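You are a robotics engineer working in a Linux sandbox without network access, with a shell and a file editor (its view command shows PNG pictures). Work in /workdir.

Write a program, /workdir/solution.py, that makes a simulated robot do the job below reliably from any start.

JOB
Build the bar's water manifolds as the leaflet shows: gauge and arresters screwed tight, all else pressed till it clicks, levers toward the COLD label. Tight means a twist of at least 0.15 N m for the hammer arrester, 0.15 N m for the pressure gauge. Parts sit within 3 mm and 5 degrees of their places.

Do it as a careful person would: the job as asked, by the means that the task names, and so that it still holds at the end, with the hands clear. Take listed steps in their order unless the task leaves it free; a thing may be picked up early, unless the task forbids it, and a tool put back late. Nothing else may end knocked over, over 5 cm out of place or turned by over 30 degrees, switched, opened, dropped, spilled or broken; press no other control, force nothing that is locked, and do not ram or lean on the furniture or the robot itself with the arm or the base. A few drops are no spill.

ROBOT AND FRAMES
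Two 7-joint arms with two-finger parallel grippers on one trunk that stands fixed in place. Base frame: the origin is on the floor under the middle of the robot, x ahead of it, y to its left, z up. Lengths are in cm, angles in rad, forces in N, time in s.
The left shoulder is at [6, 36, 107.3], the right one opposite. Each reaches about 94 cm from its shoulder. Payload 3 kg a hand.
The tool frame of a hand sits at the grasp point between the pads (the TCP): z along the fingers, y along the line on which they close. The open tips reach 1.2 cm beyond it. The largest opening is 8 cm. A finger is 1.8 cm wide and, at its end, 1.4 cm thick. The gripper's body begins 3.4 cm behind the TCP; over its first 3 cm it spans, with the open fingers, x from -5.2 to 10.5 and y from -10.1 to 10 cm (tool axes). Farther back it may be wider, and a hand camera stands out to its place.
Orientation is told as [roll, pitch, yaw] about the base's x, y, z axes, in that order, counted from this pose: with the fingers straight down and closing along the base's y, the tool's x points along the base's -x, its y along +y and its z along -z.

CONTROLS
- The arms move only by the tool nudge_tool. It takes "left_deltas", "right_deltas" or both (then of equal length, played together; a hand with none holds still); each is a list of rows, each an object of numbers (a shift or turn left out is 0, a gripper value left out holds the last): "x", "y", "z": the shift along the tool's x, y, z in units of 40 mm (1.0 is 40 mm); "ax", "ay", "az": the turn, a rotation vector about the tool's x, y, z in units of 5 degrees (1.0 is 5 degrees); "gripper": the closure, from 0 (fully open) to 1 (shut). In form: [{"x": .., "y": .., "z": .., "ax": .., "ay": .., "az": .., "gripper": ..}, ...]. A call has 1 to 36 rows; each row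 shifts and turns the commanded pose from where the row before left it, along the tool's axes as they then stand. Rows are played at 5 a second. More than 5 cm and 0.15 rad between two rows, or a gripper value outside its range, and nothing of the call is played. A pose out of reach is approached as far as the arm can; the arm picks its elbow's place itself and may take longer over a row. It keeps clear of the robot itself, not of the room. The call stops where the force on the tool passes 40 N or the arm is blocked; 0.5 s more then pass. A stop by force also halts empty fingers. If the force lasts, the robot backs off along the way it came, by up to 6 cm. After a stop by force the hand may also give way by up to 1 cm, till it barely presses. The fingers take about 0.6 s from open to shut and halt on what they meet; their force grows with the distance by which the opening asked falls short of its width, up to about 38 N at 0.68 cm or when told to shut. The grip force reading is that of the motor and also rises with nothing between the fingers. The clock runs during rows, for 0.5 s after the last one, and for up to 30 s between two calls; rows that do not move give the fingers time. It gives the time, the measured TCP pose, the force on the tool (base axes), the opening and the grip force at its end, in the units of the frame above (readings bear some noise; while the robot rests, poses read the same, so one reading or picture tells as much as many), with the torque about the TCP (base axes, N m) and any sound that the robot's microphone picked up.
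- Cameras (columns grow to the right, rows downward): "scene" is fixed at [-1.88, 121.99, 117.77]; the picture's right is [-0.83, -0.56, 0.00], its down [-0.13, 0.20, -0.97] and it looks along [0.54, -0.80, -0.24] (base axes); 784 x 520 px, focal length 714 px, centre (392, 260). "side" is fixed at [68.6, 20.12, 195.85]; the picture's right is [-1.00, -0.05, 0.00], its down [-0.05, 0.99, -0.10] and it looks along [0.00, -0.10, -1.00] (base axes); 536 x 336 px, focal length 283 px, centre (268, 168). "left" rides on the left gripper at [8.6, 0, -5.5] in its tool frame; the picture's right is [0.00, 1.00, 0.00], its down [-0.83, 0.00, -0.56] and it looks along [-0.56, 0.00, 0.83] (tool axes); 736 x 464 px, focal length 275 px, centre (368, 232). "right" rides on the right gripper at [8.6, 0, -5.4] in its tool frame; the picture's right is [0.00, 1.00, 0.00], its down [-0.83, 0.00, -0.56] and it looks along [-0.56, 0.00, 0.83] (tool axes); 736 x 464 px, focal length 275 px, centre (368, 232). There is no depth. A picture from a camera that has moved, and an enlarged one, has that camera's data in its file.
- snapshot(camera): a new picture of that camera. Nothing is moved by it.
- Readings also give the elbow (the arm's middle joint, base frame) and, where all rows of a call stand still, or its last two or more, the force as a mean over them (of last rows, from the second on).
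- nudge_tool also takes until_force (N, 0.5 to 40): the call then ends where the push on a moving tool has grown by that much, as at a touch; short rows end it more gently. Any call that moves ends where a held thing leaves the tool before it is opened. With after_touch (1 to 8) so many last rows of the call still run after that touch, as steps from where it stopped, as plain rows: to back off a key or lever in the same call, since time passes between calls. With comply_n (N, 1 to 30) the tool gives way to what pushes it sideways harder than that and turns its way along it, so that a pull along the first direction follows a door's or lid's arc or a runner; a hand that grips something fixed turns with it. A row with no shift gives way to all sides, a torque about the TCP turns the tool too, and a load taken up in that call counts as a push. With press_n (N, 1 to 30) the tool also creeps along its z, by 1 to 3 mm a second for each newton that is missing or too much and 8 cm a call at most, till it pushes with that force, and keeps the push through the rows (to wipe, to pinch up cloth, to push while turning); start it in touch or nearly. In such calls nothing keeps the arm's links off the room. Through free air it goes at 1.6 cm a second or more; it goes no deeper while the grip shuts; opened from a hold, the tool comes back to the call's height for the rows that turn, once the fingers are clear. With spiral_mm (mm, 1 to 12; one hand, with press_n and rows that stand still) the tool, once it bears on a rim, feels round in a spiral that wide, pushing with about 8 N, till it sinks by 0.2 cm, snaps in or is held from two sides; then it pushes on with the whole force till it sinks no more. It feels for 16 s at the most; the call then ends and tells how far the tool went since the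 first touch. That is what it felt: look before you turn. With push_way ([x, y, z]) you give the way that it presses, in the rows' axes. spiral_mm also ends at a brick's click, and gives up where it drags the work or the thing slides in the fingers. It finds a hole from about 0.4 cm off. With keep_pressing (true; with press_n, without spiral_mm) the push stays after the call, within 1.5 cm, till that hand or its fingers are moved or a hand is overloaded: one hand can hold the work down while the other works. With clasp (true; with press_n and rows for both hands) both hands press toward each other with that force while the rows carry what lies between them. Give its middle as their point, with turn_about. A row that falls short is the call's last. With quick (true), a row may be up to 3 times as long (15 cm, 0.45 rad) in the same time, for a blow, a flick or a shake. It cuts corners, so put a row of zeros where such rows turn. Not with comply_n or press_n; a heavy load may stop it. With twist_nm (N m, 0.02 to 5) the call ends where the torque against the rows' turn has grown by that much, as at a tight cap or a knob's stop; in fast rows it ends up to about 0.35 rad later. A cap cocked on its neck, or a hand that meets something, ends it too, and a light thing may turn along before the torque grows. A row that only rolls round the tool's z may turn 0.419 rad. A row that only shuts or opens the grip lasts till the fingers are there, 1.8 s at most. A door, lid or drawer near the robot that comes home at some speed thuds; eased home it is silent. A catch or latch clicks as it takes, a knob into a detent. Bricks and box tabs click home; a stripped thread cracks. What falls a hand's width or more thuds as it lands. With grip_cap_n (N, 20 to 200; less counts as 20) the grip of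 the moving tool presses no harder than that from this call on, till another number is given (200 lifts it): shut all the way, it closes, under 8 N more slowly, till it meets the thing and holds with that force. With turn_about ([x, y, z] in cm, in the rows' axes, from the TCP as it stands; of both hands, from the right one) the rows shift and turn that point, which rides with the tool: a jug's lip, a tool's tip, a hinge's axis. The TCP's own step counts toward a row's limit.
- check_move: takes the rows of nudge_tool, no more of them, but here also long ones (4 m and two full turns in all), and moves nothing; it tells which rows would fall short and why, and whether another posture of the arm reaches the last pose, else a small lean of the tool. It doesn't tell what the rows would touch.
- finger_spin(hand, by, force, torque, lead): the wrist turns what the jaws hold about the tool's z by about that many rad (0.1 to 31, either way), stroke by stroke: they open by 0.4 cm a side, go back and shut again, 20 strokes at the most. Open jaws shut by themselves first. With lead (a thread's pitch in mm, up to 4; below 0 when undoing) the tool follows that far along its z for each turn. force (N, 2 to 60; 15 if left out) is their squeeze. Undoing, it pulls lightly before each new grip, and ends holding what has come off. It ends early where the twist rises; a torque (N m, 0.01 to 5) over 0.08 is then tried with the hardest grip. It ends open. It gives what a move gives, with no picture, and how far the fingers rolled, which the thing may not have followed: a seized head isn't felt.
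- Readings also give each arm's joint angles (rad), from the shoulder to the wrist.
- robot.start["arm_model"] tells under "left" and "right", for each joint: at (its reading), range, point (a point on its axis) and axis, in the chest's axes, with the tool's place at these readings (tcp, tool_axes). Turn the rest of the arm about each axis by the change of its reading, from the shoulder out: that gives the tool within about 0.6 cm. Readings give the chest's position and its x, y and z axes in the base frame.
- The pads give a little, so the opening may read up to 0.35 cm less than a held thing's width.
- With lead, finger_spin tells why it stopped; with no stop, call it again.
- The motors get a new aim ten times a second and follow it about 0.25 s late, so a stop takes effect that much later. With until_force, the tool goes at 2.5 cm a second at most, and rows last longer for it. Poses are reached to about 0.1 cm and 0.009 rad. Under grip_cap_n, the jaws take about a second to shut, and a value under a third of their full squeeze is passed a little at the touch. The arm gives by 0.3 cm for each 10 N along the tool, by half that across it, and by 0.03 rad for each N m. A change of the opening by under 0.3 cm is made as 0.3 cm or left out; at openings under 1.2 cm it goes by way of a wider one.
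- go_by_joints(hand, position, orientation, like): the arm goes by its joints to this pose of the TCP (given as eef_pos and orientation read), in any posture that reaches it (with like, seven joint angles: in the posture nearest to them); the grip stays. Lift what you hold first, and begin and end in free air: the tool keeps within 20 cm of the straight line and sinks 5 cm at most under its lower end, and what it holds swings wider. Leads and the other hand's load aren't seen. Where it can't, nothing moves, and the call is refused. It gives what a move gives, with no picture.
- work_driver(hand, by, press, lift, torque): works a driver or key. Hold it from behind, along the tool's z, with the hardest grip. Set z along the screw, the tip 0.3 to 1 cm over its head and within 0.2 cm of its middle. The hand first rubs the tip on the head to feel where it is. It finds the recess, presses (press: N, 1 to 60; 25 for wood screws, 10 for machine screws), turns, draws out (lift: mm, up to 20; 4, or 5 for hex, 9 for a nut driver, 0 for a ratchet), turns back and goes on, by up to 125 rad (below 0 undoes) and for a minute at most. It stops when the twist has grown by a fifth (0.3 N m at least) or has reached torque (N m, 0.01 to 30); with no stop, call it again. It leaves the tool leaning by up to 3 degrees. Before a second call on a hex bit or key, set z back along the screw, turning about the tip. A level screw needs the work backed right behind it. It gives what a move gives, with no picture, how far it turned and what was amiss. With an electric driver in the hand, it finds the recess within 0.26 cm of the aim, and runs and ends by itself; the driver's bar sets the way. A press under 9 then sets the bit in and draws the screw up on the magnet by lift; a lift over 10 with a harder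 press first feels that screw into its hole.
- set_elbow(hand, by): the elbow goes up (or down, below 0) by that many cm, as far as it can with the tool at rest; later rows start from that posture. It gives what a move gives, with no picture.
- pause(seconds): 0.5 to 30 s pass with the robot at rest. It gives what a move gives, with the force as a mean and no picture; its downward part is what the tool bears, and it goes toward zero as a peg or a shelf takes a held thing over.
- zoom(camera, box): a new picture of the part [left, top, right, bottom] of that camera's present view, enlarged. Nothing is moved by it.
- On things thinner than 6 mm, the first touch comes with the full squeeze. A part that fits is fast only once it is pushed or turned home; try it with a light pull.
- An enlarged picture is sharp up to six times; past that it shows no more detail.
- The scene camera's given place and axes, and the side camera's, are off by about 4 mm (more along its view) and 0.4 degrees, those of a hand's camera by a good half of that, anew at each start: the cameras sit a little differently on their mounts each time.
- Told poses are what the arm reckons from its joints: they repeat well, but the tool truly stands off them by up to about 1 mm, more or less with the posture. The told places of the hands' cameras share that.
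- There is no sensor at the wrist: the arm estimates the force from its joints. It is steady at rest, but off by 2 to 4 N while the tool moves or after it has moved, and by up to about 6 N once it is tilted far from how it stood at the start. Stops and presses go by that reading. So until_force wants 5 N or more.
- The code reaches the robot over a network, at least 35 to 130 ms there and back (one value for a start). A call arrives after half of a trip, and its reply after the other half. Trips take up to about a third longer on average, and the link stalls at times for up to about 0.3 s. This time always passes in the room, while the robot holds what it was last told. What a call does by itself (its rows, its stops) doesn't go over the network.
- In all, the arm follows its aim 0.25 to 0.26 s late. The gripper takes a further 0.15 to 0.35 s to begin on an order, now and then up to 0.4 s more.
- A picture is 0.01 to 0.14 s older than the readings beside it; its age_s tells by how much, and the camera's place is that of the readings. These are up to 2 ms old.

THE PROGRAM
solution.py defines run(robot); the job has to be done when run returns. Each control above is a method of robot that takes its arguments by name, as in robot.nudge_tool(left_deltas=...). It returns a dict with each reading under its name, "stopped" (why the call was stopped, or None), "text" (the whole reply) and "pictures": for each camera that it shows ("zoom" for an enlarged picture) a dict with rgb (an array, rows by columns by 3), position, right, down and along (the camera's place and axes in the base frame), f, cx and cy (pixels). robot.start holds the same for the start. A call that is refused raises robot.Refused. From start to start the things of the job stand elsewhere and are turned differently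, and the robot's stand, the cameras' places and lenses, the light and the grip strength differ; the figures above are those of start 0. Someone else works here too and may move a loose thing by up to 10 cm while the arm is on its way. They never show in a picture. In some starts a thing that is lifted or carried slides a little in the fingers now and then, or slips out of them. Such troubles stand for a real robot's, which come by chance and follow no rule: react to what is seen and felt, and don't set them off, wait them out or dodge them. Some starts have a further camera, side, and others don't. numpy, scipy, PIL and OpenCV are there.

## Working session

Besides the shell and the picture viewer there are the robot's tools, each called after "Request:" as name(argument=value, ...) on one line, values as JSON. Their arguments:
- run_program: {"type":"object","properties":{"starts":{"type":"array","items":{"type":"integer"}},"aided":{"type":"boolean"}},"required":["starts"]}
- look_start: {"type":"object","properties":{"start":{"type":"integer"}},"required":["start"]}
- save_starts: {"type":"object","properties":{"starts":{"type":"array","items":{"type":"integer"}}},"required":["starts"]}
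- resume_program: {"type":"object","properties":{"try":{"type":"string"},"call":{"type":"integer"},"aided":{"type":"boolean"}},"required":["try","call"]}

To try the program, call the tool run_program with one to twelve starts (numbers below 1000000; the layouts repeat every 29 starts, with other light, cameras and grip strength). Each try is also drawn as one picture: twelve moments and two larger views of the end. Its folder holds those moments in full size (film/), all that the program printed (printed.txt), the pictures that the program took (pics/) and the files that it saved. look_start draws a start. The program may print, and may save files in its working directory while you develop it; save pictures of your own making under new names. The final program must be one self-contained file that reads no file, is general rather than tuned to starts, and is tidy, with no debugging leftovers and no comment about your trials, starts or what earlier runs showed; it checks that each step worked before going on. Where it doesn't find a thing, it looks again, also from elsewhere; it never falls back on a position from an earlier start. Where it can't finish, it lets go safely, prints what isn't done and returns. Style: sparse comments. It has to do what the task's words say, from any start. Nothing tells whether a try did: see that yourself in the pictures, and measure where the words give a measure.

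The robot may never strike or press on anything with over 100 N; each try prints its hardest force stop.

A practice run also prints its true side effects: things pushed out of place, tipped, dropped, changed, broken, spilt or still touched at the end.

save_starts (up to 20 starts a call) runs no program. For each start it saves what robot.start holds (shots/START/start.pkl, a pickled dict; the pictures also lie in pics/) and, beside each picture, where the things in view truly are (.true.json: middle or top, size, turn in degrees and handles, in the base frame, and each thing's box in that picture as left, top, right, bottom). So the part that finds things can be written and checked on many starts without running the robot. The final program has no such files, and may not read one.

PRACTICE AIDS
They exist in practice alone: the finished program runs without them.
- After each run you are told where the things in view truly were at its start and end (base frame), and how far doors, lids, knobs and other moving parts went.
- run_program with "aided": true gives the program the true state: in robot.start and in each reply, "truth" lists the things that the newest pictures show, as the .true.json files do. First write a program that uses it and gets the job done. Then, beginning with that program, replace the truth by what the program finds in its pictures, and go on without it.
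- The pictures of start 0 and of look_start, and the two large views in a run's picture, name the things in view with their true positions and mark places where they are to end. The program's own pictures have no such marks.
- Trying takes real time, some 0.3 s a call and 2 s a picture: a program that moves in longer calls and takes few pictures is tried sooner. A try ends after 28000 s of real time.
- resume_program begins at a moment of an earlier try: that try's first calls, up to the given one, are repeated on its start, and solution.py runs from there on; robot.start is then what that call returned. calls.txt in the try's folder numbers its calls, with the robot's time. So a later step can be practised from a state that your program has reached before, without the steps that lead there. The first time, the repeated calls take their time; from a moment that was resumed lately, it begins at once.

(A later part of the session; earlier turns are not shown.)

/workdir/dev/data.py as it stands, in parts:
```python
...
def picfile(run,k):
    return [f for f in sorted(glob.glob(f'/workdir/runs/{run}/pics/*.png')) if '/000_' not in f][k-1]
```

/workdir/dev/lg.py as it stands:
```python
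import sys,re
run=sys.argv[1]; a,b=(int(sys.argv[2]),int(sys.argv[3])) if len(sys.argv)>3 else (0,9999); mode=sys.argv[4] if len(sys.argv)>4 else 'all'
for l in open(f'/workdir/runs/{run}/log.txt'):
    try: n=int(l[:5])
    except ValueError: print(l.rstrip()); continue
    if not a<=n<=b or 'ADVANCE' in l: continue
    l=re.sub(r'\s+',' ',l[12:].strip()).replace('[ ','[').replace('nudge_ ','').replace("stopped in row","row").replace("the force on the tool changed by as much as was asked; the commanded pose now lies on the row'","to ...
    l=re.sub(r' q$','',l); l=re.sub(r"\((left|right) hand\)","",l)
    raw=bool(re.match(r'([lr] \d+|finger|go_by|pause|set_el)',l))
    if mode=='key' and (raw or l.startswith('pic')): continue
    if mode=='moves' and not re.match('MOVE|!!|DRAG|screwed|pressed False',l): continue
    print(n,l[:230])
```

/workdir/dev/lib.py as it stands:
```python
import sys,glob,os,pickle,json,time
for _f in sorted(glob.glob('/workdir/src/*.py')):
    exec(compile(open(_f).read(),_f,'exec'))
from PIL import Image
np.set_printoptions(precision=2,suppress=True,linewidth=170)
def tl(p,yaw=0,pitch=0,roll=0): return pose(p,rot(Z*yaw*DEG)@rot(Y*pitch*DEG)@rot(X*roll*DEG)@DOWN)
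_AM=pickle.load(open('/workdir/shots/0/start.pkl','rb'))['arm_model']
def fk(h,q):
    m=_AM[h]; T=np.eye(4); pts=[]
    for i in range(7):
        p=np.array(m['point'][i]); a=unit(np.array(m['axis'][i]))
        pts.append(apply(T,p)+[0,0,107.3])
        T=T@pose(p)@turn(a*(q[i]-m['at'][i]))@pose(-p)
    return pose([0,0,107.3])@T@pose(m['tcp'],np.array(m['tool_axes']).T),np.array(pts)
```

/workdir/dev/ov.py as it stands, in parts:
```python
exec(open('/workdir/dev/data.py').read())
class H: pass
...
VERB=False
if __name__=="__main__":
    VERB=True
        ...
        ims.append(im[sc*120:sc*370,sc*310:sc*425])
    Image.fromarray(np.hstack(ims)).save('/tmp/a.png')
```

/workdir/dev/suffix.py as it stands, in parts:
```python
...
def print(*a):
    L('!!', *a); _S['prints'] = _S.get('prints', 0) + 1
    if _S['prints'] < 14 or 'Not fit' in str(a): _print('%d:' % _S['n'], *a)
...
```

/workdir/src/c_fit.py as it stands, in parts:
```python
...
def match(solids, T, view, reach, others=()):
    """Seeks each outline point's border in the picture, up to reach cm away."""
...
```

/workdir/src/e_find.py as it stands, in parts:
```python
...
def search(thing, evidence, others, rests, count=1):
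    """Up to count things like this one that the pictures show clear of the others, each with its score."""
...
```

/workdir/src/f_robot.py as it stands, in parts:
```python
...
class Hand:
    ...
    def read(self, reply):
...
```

```bash
cd /workdir; python dev/lg.py 023_start5 223 330 key | cut -c1-150; grep "locate board" runs/023_start5/log.txt | awk '{$2="";print}' | cut -c1-130 | awk '$0 !~ /\] 0\.[0-9] TRUE/'
```

```text
224 locate cold valve [1.11, 0.62] [50.61 54.72 75.18] moved [-7.58 0.65 -2.05] 97.1 TRUE [0.03 0.01 0. ] tilt 90/90
224 MOVE left cold valve [50.61 54.72 75.18] -> [60.24 53.86 77.05] lean 42>48 skew 0 cost 3.8
226 locate cold valve [1.23] [50.68 54.78 75.18] moved [0.07 0.05 0. ] 0.1 TRUE [-0.04 -0.04 0. ] tilt 90/90
232 in hand [1.11] [0.01 0.05 0.02] [-0.39 -0.65 -1.51] TRUE [0.02 -0.02 -0.02] tilt 179/1
234 lower: height 0.03
236 MOVE left cold valve [60.08 53.89 77.05] -> [51.91 9.1 83.44] lean 0>0 skew 0 cost 0.4
238 locate cold valve [1.17] [59.97 53.95 77.05] moved [-0.11 0.06 0. ] 0.7 TRUE [0.03 -0.03 -0.05] tilt 180/0
244 in hand [1.19] [-0.05 0.03 -0.01] [-0.23 -0.2 0.98] TRUE [0.03 -0.02 -0.01] tilt 180/1
244 locate board [0.05, 1.13, 0.35, 0.42] [66.24 14.01 77.18] moved [11.04 5.05 0.02] 28.3 TRUE [0.09 -0.08 0.05] tilt 0/0
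246 in hand [1.32] [0.01 0.01 -0. ] [0.15 -0.02 -0. ] TRUE [0.07 0.01 0.01] tilt 180/0
246 locate board [1.1] [66.27 13.96 77.18] moved [0.03 -0.05 0. ] 0.1 TRUE [0.06 -0.03 0.05] tilt 0/0
248 lower: height -0.05
248 entered: height -0.05 off [0.09 0.08]
251 pressed False height -0.06
252 !! the cold valve has to go the other way round
254 in hand [1.34] [0. 0. -0.] [0.03 0.09 -0.15] TRUE [0.03 -0.04 0.09] tilt 180/180
256 lower: height -0.05
258 MOVE left cold valve [61.47 44.97 75.18] -> [59.81 46.19 77.05] lean 24>66 skew 0 cost 4.7
260 locate cold valve [1.07] [61.44 45.02 75.18] moved [-0.03 0.05 0. ] 0.1 TRUE [0.16 -0.05 0. ] tilt 90/90
266 in hand [0.77, 0.84, 0.82, 1.39] [-0.24 0.04 0.16] [-0.13 17.86 -0.04] TRUE [0.47 0.66 -0.03] tilt 1/17
268 in hand [1.41] [-0. 0.01 0. ] [-0.05 -0.01 0.28] TRUE [0.52 0.65 0.22] tilt 18/0
270 lower: height -0.04
272 MOVE left cold valve [60.08 46.02 77.05] -> [63.29 16.07 83.45] lean 0>0 skew 0 cost 0.7
274 locate cold valve [0.13, 0.98, 0.32] [60.83 48.06 77.05] moved [1. 1.58 0. ] 146.2 TRUE [0.64 -1.11 -0.05] tilt 0/0
274 !! the cold valve has been moved
274 MOVE left cold valve [60.83 48.06 77.05] -> [63.29 16.07 83.45] lean 0>0 skew 0 cost 0.4
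276 locate cold valve [0.96] [60.76 47.98 77.05] moved [-0.01 -0.06 0. ] 13.7 TRUE [0.79 -1. -0.05] tilt 0/0
276 !! the cold valve has been moved
276 MOVE left cold valve [60.76 47.98 77.05] -> [63.29 16.07 83.45] lean 0>0 skew 0 cost 0.4
278 locate cold valve [0.97] [60.91 48.03 77.05] moved [0.09 0.03 0. ] 14.1 TRUE [0.56 -1.07 -0.05] tilt 0/0
278 !! the cold valve has been moved
278 MOVE left cold valve [60.91 48.03 77.05] -> [63.29 16.07 83.45] lean 0>0 skew 0 cost 1.1
280 locate cold valve [0.87] [60.87 47.99 77.05] moved [-0.06 -0.03 0. ] 4.0 TRUE [0.57 -1.04 -0.05] tilt 0/0
286 in hand [0.96, 0.96, 0.96, 0.96, 1.0, 0.93] [0.01 0.03 0. ] [-0.11 -0.02 0.02] TRUE [1.22 -0.18 0.05] tilt 0/0
286 locate board [1.1] [66.29 13.95 77.18] moved [0.02 -0. 0. ] 0.1 TRUE [0.04 -0.02 0.05] tilt 0/0
288 lower: height 1.27
288 entered: height 1.27 off [0.02 0.04]
290 pressed True height -0.02
292 MOVE left hot valve [70.26 43.94 75.18] -> [71.74 42.07 77.05] lean 24>66 skew 0 cost 4.7
294 locate hot valve [1.04] [70.29 43.92 75.18] moved [0.02 -0.02 0. ] 0.1 TRUE [0.07 0.05 0. ] tilt 90/90
301 in hand [0.98, 1.05, 1.02, 1.36] [-0.05 0.02 -0.09] [-0.16 16.39 0.01] TRUE [0.11 0.66 -0.21] tilt 1/16
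303 in hand [1.33] [-0.01 0.01 -0. ] [-0.03 -0.01 -0.43] TRUE [0.07 0.68 -0. ] tilt 16/1
305 lower: height 0.24
307 MOVE left hot valve [71.99 41.95 77.05] -> [72.86 17.81 83.45] lean 0>0 skew 0 cost 0.5
310 locate hot valve [0.14, 0.74, 0.39] [71.58 43.71 77.05] moved [0.13 1.73 0. ] 156.1 TRUE [1.26 -0.05 -0.05] tilt 0/0
310 !! the hot valve has been moved
310 MOVE left hot valve [71.58 43.71 77.05] -> [72.86 17.81 83.45] lean 0>0 skew 0 cost 0.1
312 locate hot valve [0.84] [71.6 43.75 77.05] moved [0.02 0.01 0. ] 6.8 TRUE [1.25 -0.13 -0.05] tilt 0/0
318 in hand [1.02] [-0.07 0.03 -0. ] [-0.14 0.12 -0.1 ] TRUE [1.08 -0.65 0.06] tilt 0/0
318 locate board [1.06] [66.18 14.02 77.38] moved [-0.01 -0. 0. ] 0.1 TRUE [0.05 -0.02 0.05] tilt 0/0
320 lower: height 1.18
320 entered: height 1.18 off [0.08 0.02]
323 pressed True height -0.06
325 MOVE left hot valve [61.98 36.67 75.18] -> [56.07 40.26 77.05] lean 48>42 skew 0 cost 4.5
327 locate hot valve [1.2] [62.02 36.7 75.18] moved [0.04 0.03 0. ] 0.1 TRUE [-0.04 0.01 0. ] tilt 90/90
244  locate board [0.05, 1.13, 0.35, 0.42] [66.24 14.01 77.18] moved [11.04 5.05 0.02] 28.3 TRUE [ 0.09 -0.08 0.05] tilt 0/0
```

```bash
cd /workdir; cat > dev/pp.py <<'E'
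exec(open('/workdir/dev/data.py').read())
import re
def picat(run,n):
    for l in open(f'/workdir/runs/{run}/log.txt'):
        m=re.match(r'\s*(\d+)\s+\S+\s+pic (\d+)',l)
        if m and int(m[1])>=n: return picfile(run,int(m[2]))
if __name__=='__main__':
    cols,crop=int(sys.argv[1]),sys.argv[2]; ims=[]
    for a in sys.argv[3:]:
        if ':' in a: run,a=a.split(':')
        im=np.array(Image.open(picat(run,int(a))).convert('RGB'))
        if crop=='c': im=cv2.resize(im[90:420,218:518],None,fx=1.3,fy=1.3,interpolation=cv2.INTER_CUBIC)
        elif crop!='f': im=cv2.resize(im,None,fx=float(crop),fy=float(crop),interpolation=cv2.INTER_AREA)
        cv2.putText(im,a,(4,16),0,.55,(255,255,0),1); ims.append(im)
    while len(ims)%cols: ims.append(ims[0]*0)
    Image.fromarray(np.vstack([np.hstack(ims[i:i+cols]) for i in range(0,len(ims),cols)])).save('/tmp/a.png')
E
python dev/pp.py 4 c 023_start5:197 266 274 286 301 310 318 206
python - <<'E'
import re,glob,collections
for d in sorted(glob.glob('/workdir/runs/023_*')):
    out=collections.defaultdict(list)
    for l in open(d+'/log.txt'):
        m=re.search(r'MOVE \w+ (?:\w+ )?(\w+) \[',l)
        if m: k=m[1]
        if 'HEARD' in l and 'snap' in l:
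            m=re.search(r"press_n': (\d+)",l); out[k].append(m[1] if m else 'x')
    print(d[-6:],dict(out))
E
```

```text
start4 {'manifold': ['28', '28'], 'valve': ['22', '22', '22', '22', '28', '22'], 'stub': ['22', '28', '28', '28', '22', '28']}
start5 {'manifold': ['28', '28'], 'valve': ['22', '22', '28', '22', '28', '28'], 'stub': ['22', '22', '22', '28', '22', '28']}
start6 {'manifold': ['22', '22'], 'valve': ['22', '22', 'x', '22', '22']}
start7 {'manifold': ['22', '28']}
```

View /tmp/a.png

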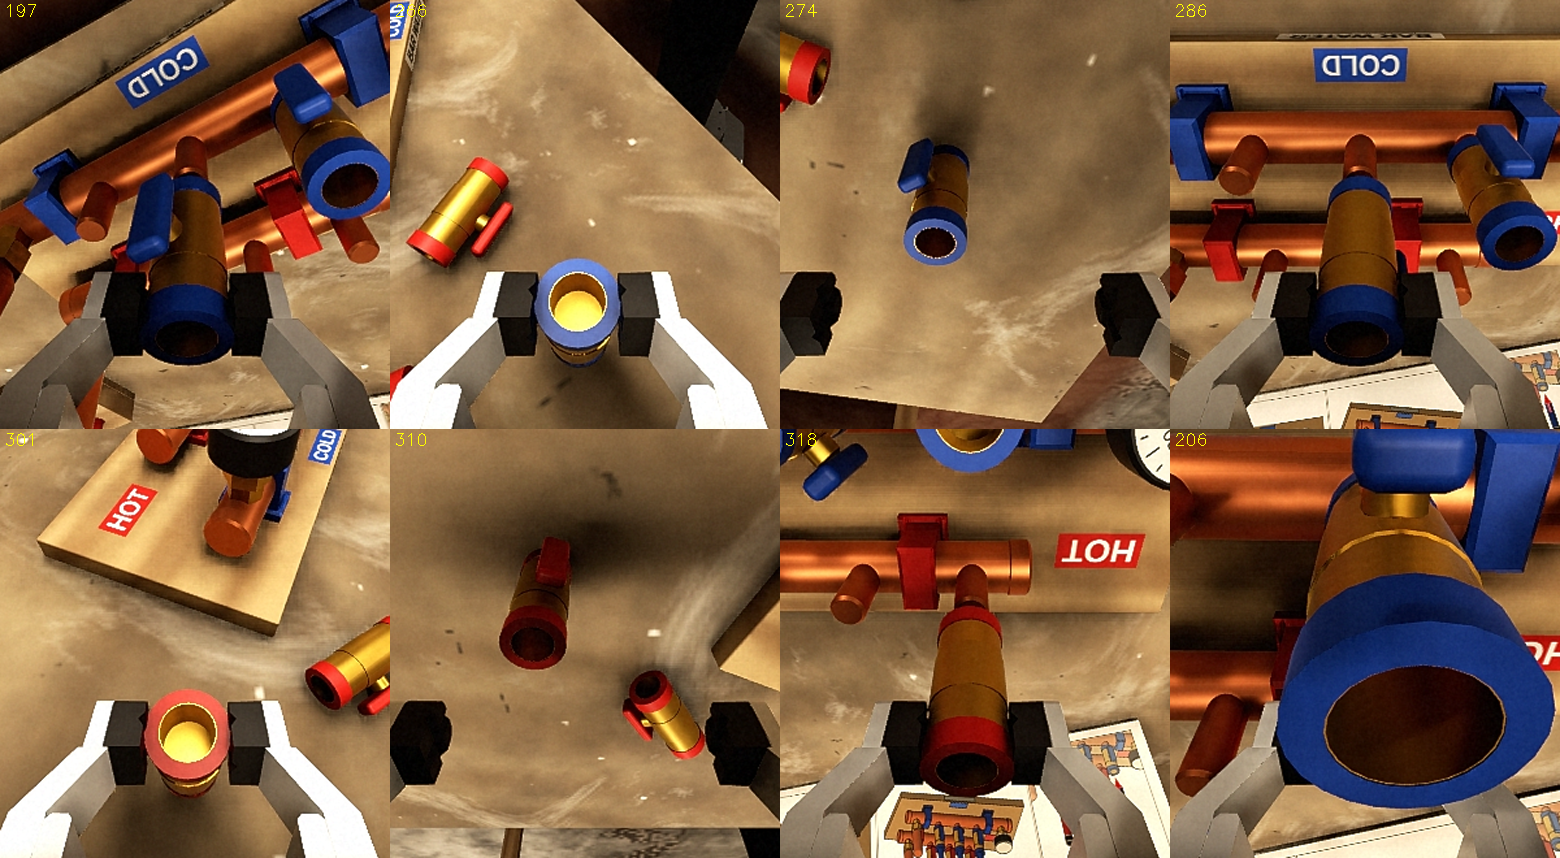

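```bash
cd /workdir; ls; ls src dev; wc -l src/*.py; cat dev/build.sh; cat dev/sub.py
```

```text
dev
pics
runs
shots
solution.py
src
start0
dev:
__pycache__
base0.py
build.sh
data.py
ent.py
ex.py
exp12.py
found0.pkl
found1.pkl
found10.pkl
found11.pkl
found12.pkl
found14.pkl
found15.pkl
found16.pkl
found17.pkl
found18.pkl
found2.pkl
found20.pkl
found21.pkl
found22.pkl
found3.pkl
found9.pkl
lg.py
lib.py
mont.py
ov.py
pic.py
pp.py
shape.py
sub.py
suffix.py
t_find.py
t_plan.py
t_sim.py
top.py

src:
a_geo.py
b_arm.py
c_fit.py
d_parts.py
e_find.py
f_robot.py
g_plan.py
h_rig.py
i_job.py
  130 src/a_geo.py
   46 src/b_arm.py
  156 src/c_fit.py
   92 src/d_parts.py
  181 src/e_find.py
   78 src/f_robot.py
  357 src/g_plan.py
  208 src/h_rig.py
  286 src/i_job.py
 1534 total
#!/bin/bash
cd /workdir
python - "$1" <<'PY'
import glob,sys
s='\n\n'.join(open(f).read() for f in sorted(glob.glob('src/*.py')))
if sys.argv[1]!='final': s+=open('dev/suffix.py').read()
open('solution.py','w').write(s); compile(s,'solution.py','exec')
print(len(s.split('\n')),'lines')
PY
def sub(f,a,b):
    import glob
    f=glob.glob('/workdir/src/'+f+'_*.py')[0] if len(f)==1 else f
    s=open(f).read(); assert s.count(a)==1,(f,a,s.count(a)); open(f,'w').write(s.replace(a,b))
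```

```bash
cd /workdir; cat src/a_geo.py src/b_arm.py src/c_fit.py
```

```text
from collections import namedtuple
from copy import copy
from functools import lru_cache
from itertools import islice, product

import cv2
import numpy as np
from scipy import ndimage
from scipy.spatial.transform import Rotation

X, Y, Z = np.eye(3)
DOWN = np.diag([-1.0, 1.0, -1.0])
DEG = np.pi / 180


def unit(v):
    return v / np.linalg.norm(v, axis=-1, keepdims=True)


def rot(v):
    return cv2.Rodrigues(np.asarray(v, float))[0]


def rotvec(R):
    return Rotation.from_matrix(R).as_rotvec()


def pose(p=(0, 0, 0), R=None):
    T = np.eye(4)
    T[:3, 3] = p
    if R is not None:
        T[:3, :3] = R
    return T


def turn(v):
    return pose(R=rot(v))


def flat(x, y, z, yaw):
    return pose((x, y, z), rot(Z * yaw))


def inv(T):
    return pose(-T[:3, :3].T @ T[:3, 3], T[:3, :3].T)


def apply(T, P):
    return np.asarray(P, float) @ T[:3, :3].T + T[:3, 3]


def apply_each(poses, P):
    return P @ poses[:, :3, :3].transpose(0, 2, 1) + poses[:, None, :3, 3]


def shifted(T, v):
    return pose(T[:3, 3] + v, T[:3, :3])


def nudged(T, x):
    """T shifted by x[:3] and turned about its own origin by x[3:], both in the parent's axes."""
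    return pose(T[:3, 3] + x[:3], rot(x[3:6]) @ T[:3, :3])


def gap(A, B):
    return np.linalg.norm(A[:3, 3] - B[:3, 3]), np.linalg.norm(rotvec(A[:3, :3].T @ B[:3, :3]))


def between(A, B, s):
    return nudged(A, s * np.r_[B[:3, 3] - A[:3, 3], rotvec(B[:3, :3] @ A[:3, :3].T)])


def wrap(a):
    return (a + np.pi) % (2 * np.pi) - np.pi


def heading(v):
    return np.arctan2(v[1], v[0])


class Solid:
    """A convex solid lofted through rings of points."""

    def __init__(self, rings, paint, at=np.eye(4)):
        self.rings = rings = apply(at, np.array(rings, float))
        m, k = rings.shape[:2]
        self.paint, self.v = paint, rings.reshape(-1, 3)
        self.centre = self.v.mean(0)
        self.radius = np.linalg.norm(self.v - self.centre, axis=1).max()
        i, j = np.divmod(np.arange((m - 1) * k), k)
        nxt = i * k + (j + 1) % k
        corners = np.vstack([np.c_[i * k + j, nxt, nxt + k], [0, k // 3, 2 * k // 3],
                             np.array([0, k // 3, 2 * k // 3]) + (m - 1) * k])
        a, b, c = self.v[corners.T]
        n = unit(np.cross(b - a, c - a))
        self.n = n * np.sign(((a - self.centre) * n).sum(1))[:, None]
        self.d = (self.n * a).sum(1)
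        along = np.c_[i * k + j, i * k + j + k, i * k + j, i * k + (j - 1) % k]
        i, j = np.divmod(np.arange(m * k), k)
        sides = (m - 1) * k
        around = np.c_[i * k + j, i * k + (j + 1) % k, np.where(i == 0, sides, (i - 1) * k + j),
                       np.where(i == m - 1, sides + 1, i * k + j)]
        self.edges = np.vstack([along, around])
        self.sharp = np.r_[np.full(len(along), k <= 8), np.ones(len(around), bool)]

    def hit(self, origin, rays):
        out = np.full(len(rays), np.inf)
        to = self.centre - origin
        near = np.flatnonzero(to @ to - (rays @ to) ** 2 < self.radius ** 2)
        if len(near):
            slope = rays[near] @ self.n.T
            t = (self.d - self.n @ origin) / np.where(slope == 0, 1e-12, slope)
            enter = np.where(slope < 0, t, -np.inf).max(1)
            leave = np.where(slope >= 0, t, np.inf).min(1)
            out[near] = np.where((enter < leave) & (enter > 0), enter, np.inf)
        return out


def lathe(profile, paint, at=np.eye(4), sides=32):
    a = np.arange(sides) * 2 * np.pi / sides
    return Solid([np.c_[r * np.cos(a), r * np.sin(a), np.full(sides, z)] for r, z in profile], paint, at)


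def block(profile, paint, at=np.eye(4)):
    return Solid([[(x, y, z), (-x, y, z), (-x, -y, z), (x, -y, z)] for x, y, z in profile], paint, at)


def box(lo, hi, paint):
    (x, y, z), mid = (np.array(hi) - lo) / 2, (np.array(hi) + lo) / 2
    return block([(x, y, -z), (x, y, z)], paint, pose(mid))
LIMITS = np.array([[-2.862, 2.862], [-1.728, 1.728], [-2.862, 2.862], [0.105, 3.037], [-2.862, 2.862],
                   [-0.576, 3.124], [-3.648, 2.077]])
UPPER, FORE, HAND = np.array([8.25, 0, 31.6]), np.array([-8.25, 0, 38.4]), np.array([-8.8, 0, 20.7])
ROLLS = np.arange(LIMITS[6, 0] + 0.15, LIMITS[6, 1] - 0.15, 0.05)


def dot(a, b):
    return (a * b).sum(-1)


def postures(tools, shoulder, side):
    """The best posture for each tool pose: its cost (inf if out of reach), joints, and ball centres along the arm."""
    mirror = np.array([1, -side, 1.0])
    R = tools[:, :3, :3] * mirror * mirror[:, None]
    c, s = np.cos(ROLLS)[:, None], np.sin(ROLLS)[:, None]
    x, y, z3 = R[:, None, :, 0], R[:, None, :, 1], R[:, None, :, 2]
    x3, y3 = c * x - s * y, s * x + c * y
    wrist = ((tools[:, :3, 3] - shoulder) * mirror)[:, None] - HAND[0] * x3 - HAND[2] * z3
    d = np.linalg.norm(wrist, axis=-1)
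    a, b = np.linalg.norm(UPPER), np.linalg.norm(FORE)
    bend = np.arccos(np.clip((d * d - a * a - b * b) / (2 * a * b), -1, 1))
    q4 = bend + np.arctan2(UPPER[0], UPPER[2]) - np.arctan2(FORE[0], FORE[2])
    along = (FORE[2] + UPPER[0] * np.sin(q4) + UPPER[2] * np.cos(q4)) / d
    u = wrist / d[..., None]
    ux, uz = dot(u, x3), dot(u, z3)
    ratio = along / np.hypot(ux, uz)
    q6 = wrap(np.arctan2(-ux, uz) - np.arccos(np.clip(ratio, -1, 1)))
    z2 = np.cos(q6)[..., None] * z3 - np.sin(q6)[..., None] * x3
    y2 = unit(np.cross(u, z2) + 1e-9)
    x2 = np.cross(y2, z2)
    q5 = np.arctan2(-dot(y3, x2), dot(y3, y2))
    c, s = np.cos(q4)[..., None], np.sin(q4)[..., None]
    x1, z1 = c * x2 + s * z2, c * z2 - s * x2
    flip = np.where(z1[..., 0] - x1[..., 2] < 0, -1, 1)
    q1, q2 = np.arctan2(flip * z1[..., 1], flip * z1[..., 0]), flip * np.arccos(np.clip(z1[..., 2], -1, 1))
    q3 = np.arctan2(flip * y2[..., 2], -flip * x1[..., 2])
    q = np.stack([q1, q2, q3, q4, q5, q6, ROLLS + 0 * q1], -1)
    room = np.minimum(q - LIMITS[:, 0], LIMITS[:, 1] - q)
    cost = (np.maximum(0, 0.45 - room) ** 2).sum(-1) * 12 + 2.5 * y2[..., 2] ** 2 + 0.3 * q5 ** 2
    cost = cost + 0.25 * np.maximum(0, d - 67.5) ** 2
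    cost[(room.min(-1) < 0.08) | (d > 71.3) | (np.abs(ratio) > 1) | (x2[..., 2] > 0.3)] = np.inf
    i = np.arange(len(tools)), cost.argmin(1)
    wrist, z2, y3, x3, z3 = wrist[i], z2[i], y3[i], x3[i], z3[:, 0]
    balls = [wrist + k * y3 for k in (-7, 0, 7)] + [wrist - 12 * z2 + k * y3 for k in (-5, 5)]
    balls += [wrist - k * z2 for k in (22, 30, 38)] + [wrist + HAND[0] * x3 + k * z3 for k in (-3, 3)]
    return cost[i], q[i], np.stack(balls, 1) * mirror + shoulder
WOOD, COPPER, BRASS, RED, BLUE, BLACK, WHITE, DARK, HIDDEN = range(9)
# log(R/G), log(G/B) and log brightness of each paint
TINT = np.array([[0.22, 0.32, 0], [0.7, 0.7, 0], [0.27, 1.05, 0], [1.35, 0.15, 0], [-0.55, -0.8, 0],
                 [0.1, 0.1, -1.5], [0.04, 0.08, 0.7], [0.4, 0.3, -1.3], [0, 0, 0]])


def likeness(tint):
    """How much each pixel looks like each paint, judged against the bench's wood."""
    some = tint[::6, ::6].reshape(-1, 3)
    wood = some[(np.abs(some - (0.2, 0.33, 5.2)) < (0.15, 0.18, 0.7)).all(1)]
    a, b, light = np.moveaxis(tint - np.median(np.vstack([wood, [(0.2, 0.33, 5.2)] * 50]), 0).astype(np.float32), 2, 0)
    rules = ([a + 0.3 * light - 0.22, b - 0.3 * a, 0.3 + a - b], [b - a - 0.27],
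             [a + 0.3 * light - 0.38, 0.3 * a - b], [-0.48 - b], [-0.12 - 0.3 * light, -0.06 - b, b + 0.48, 0.25 - a],
             [0.5 + 0.4 * light, -0.1 - b, b + 0.48, 0.03 - a])
    like = [np.clip(128 + 1500 * np.min(rule, 0), 0, 255).astype(np.uint8) for rule in rules]
    return np.array([255 - np.max(like, 0), *like])


class View:
    """A picture with its camera's pose (x right, y down, z along) and the solids that hide parts of it."""

    def __init__(self, picture, mount=np.eye(4), hiders=()):
        axes = Rotation.from_matrix(np.c_[picture["right"], picture["down"], picture["along"]])
        self.told = pose(picture["position"], axes.as_matrix())
        self.T, self.f, self.hiders = self.told @ mount, picture["f"], list(hiders)
        self.c = np.array([picture["cx"], picture["cy"]]) - 0.5
        self.rgb = cv2.GaussianBlur(np.asarray(picture["rgb"], np.float32), (0, 0), 0.7)
        self.size = np.array(self.rgb.shape[1::-1])
        log = np.log(self.rgb + 10)
        self.tint = np.dstack([log[..., 0] - log[..., 1], log[..., 1] - log[..., 2], log.max(2)])
        self.like = likeness(self.tint)

    def project(self, P, T=None):
        T = self.T if T is None else T
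        Q = (P - T[:3, 3]) @ T[:3, :3]
        depth = np.maximum(Q[..., 2], 1e-3)
        return self.c + self.f * Q[..., :2] / depth[..., None], depth

    def rays(self, uv):
        return unit(np.c_[(uv - self.c) / self.f, np.ones(len(uv))]) @ self.T[:3, :3].T

    def inside(self, uv, margin=0):
        return ((uv >= margin) & (uv < self.size - 1 - margin)).all(-1)


def sample(image, uv):
    uv = np.asarray(uv, np.float32)
    return cv2.remap(image, uv[..., 0], uv[..., 1], cv2.INTER_LINEAR, borderMode=cv2.BORDER_REPLICATE)


def cast(scene, origin, rays):
    """Distance and paint of the first solid on each ray; scene is a list of (solids, pose)."""
    depth, paint = np.full(len(rays), np.inf), np.full(len(rays), WOOD)
    for solids, T in scene:
        o, local = (origin - T[:3, 3]) @ T[:3, :3], rays @ T[:3, :3]
        for solid in solids:
            t = solid.hit(o, local)
            closer = t < depth
            depth[closer], paint[closer] = t[closer], solid.paint
    return depth, paint


def outline(solids, T, view, others=(), spacing=5.0):
    """Points on the visible borders between paints: (point, normal in the picture, paint behind, paint ahead)."""
    eye, ends = apply(inv(T), view.T[:3, 3]), []
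    for s in solids:
        if s.paint != HIDDEN:
            front = s.n @ eye > s.d
            a, b = front[s.edges[:, 2]], front[s.edges[:, 3]]
            ends.append(s.v[s.edges[(a != b) | (s.sharp & a & b), :2]])
    ends = np.vstack(ends)
    uv, depth = view.project(apply(T, ends))
    length = np.linalg.norm(uv[:, 1] - uv[:, 0], axis=1) * (depth.min(1) > 1)
    total = np.r_[0, np.cumsum(np.minimum(length, 2500))]
    at = np.arange(spacing / 2, total[-1], spacing)
    i = np.searchsorted(total, at, "right") - 1
    s = ((at - total[i]) / (total[i + 1] - total[i]))[:, None]
    P = ends[i, 0] * (1 - s) + ends[i, 1] * s
    normal = unit(uv[i, 1] - uv[i, 0])[:, ::-1] * [1, -1]
    px, depth = view.project(apply(T, P))
    keep = view.inside(px, 4)
    P, normal, px, depth = P[keep], normal[keep], px[keep], depth[keep]
    step = normal * np.maximum(0.6, 0.03 * view.f / depth)[:, None]
    scene = [(solids, T), *others, *view.hiders]
    reach, paint = cast(scene, view.T[:3, 3], view.rays(np.vstack([px - step, px + step])))
    reach, paint = reach.reshape(2, -1), paint.reshape(2, -1)
    own = np.linalg.norm(apply(T, P) - view.T[:3, 3], axis=1)
    keep = (paint[0] != paint[1]) & (paint.max(0) != HIDDEN) & (np.abs(reach.min(0) - own) < 0.9)
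    return P[keep], normal[keep], paint[0, keep], paint[1, keep]


def match(solids, T, view, reach, others=()):
    """Seeks each outline point's border in the picture, up to reach cm away."""
    P, normal, behind, ahead = outline(solids, T, view, others)
    if not len(P):
        return P, normal, np.zeros((0, 2)), np.zeros(0), np.zeros(0)
    px, depth = view.project(apply(T, P))
    span = int(np.clip(reach * view.f / np.median(depth), 2, 80))
    k = int(np.clip(0.06 * view.f / np.median(depth), 2, 4))
    t = np.arange(-span - k - 1, span + k + 2)
    line = px[:, None] + t[:, None] * normal[:, None]
    change = TINT[behind] - TINT[ahead]
    change[:, :2] *= np.where(change[:, 2:] == 0, 1, 1.5)
    profile = np.einsum("ntc,nc->nt", sample(view.tint, line), change) / (change ** 2).sum(1)[:, None]
    kernel = np.r_[np.ones(k), 0, -np.ones(k)] / k
    drop = ndimage.correlate1d(profile, kernel, axis=1, mode="nearest")
    score = np.where(np.abs(t) <= span, np.minimum(drop, 0.6 + 0.2 * drop) * (1 - 0.35 * (t / span) ** 2), -9)
    best, n = score.argmax(1), np.arange(len(P))
    strength = np.clip((drop[n, best] - 0.1) / 0.3, 0, 1)
    strength *= drop[n, best] >= np.maximum(drop[n, best - 1], drop[n, best + 1]) - 0.02
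    rgb = sample(view.rgb, line)
    contrast = unit(rgb[n, best - 2] - rgb[n, best + 2] + 1e-3)
    around = best[:, None] + np.arange(-2, 3)
    slope = np.einsum("ntc,nc->nt", rgb[n[:, None], around - 1] - rgb[n[:, None], around + 1], contrast)
    slope = np.maximum(slope - 0.4 * slope.max(1, keepdims=True), 0) + 1e-6
    offset = (slope * t[around]).sum(1) / slope.sum(1)
    return P, normal, px + offset[:, None] * normal, strength, 0.02 + 0.3 * depth / view.f


def misfit(found, T, view, camera=None):
    """How far (cm) each matched border lies off the model's."""
    P, normal, target = found[:3]
    px, depth = view.project(apply(T, P), camera)
    return ((px - target) * normal).sum(1) * depth / view.f


def solve(residual, weight, x, sigma, scale, rounds=4):
    """Robust least squares with a Gaussian prior (sigma) about zero."""
    for _ in range(rounds):
        r = residual(x)
        J = np.array([(residual(x + d) - r) / 1e-4 for d in np.eye(len(x)) * 1e-4]).T
        w = weight / (1 + (r / scale) ** 2) ** 2
        x = x - np.linalg.solve(J.T @ (w[:, None] * J) + np.diag(sigma ** -2.0), J.T @ (w * r) + x / sigma ** 2)
    return x


def weights(found):
    return np.concatenate([f[3] * min(1, 60 / (len(f[3]) + 1)) / f[4] ** 2 for f in found])


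def fit(solids, T0, views, sigma, reach=0.8, others=(), move=nudged):
    """Fits a pose to the pictures. Gives the pose, the share of the outline found there, and its point count."""
    x, sigma = np.zeros(len(sigma)), np.array(sigma, float)
    for r in [r for r in (2.0, 1.2, 0.8, 0.5) if r <= reach] + [0.3, 0.15, 0.15]:
        found = [match(solids, move(T0, x), v, r, others) for v in views]
        w = weights(found)
        if len(w) < 8:
            return T0, 0.0, 0

        def residual(x):
            T = move(T0, x)
            return np.concatenate([misfit(f, T, v) for f, v in zip(found, views)])

        x = solve(residual, w, x, sigma, r * 0.6)
    strength, error = (np.concatenate([f[i] for f in found]) for i in (3, 4))
    return move(T0, x), float(np.mean(np.minimum(1, 2 * strength) * (np.abs(residual(x)) < 3 * error))), len(w)
```

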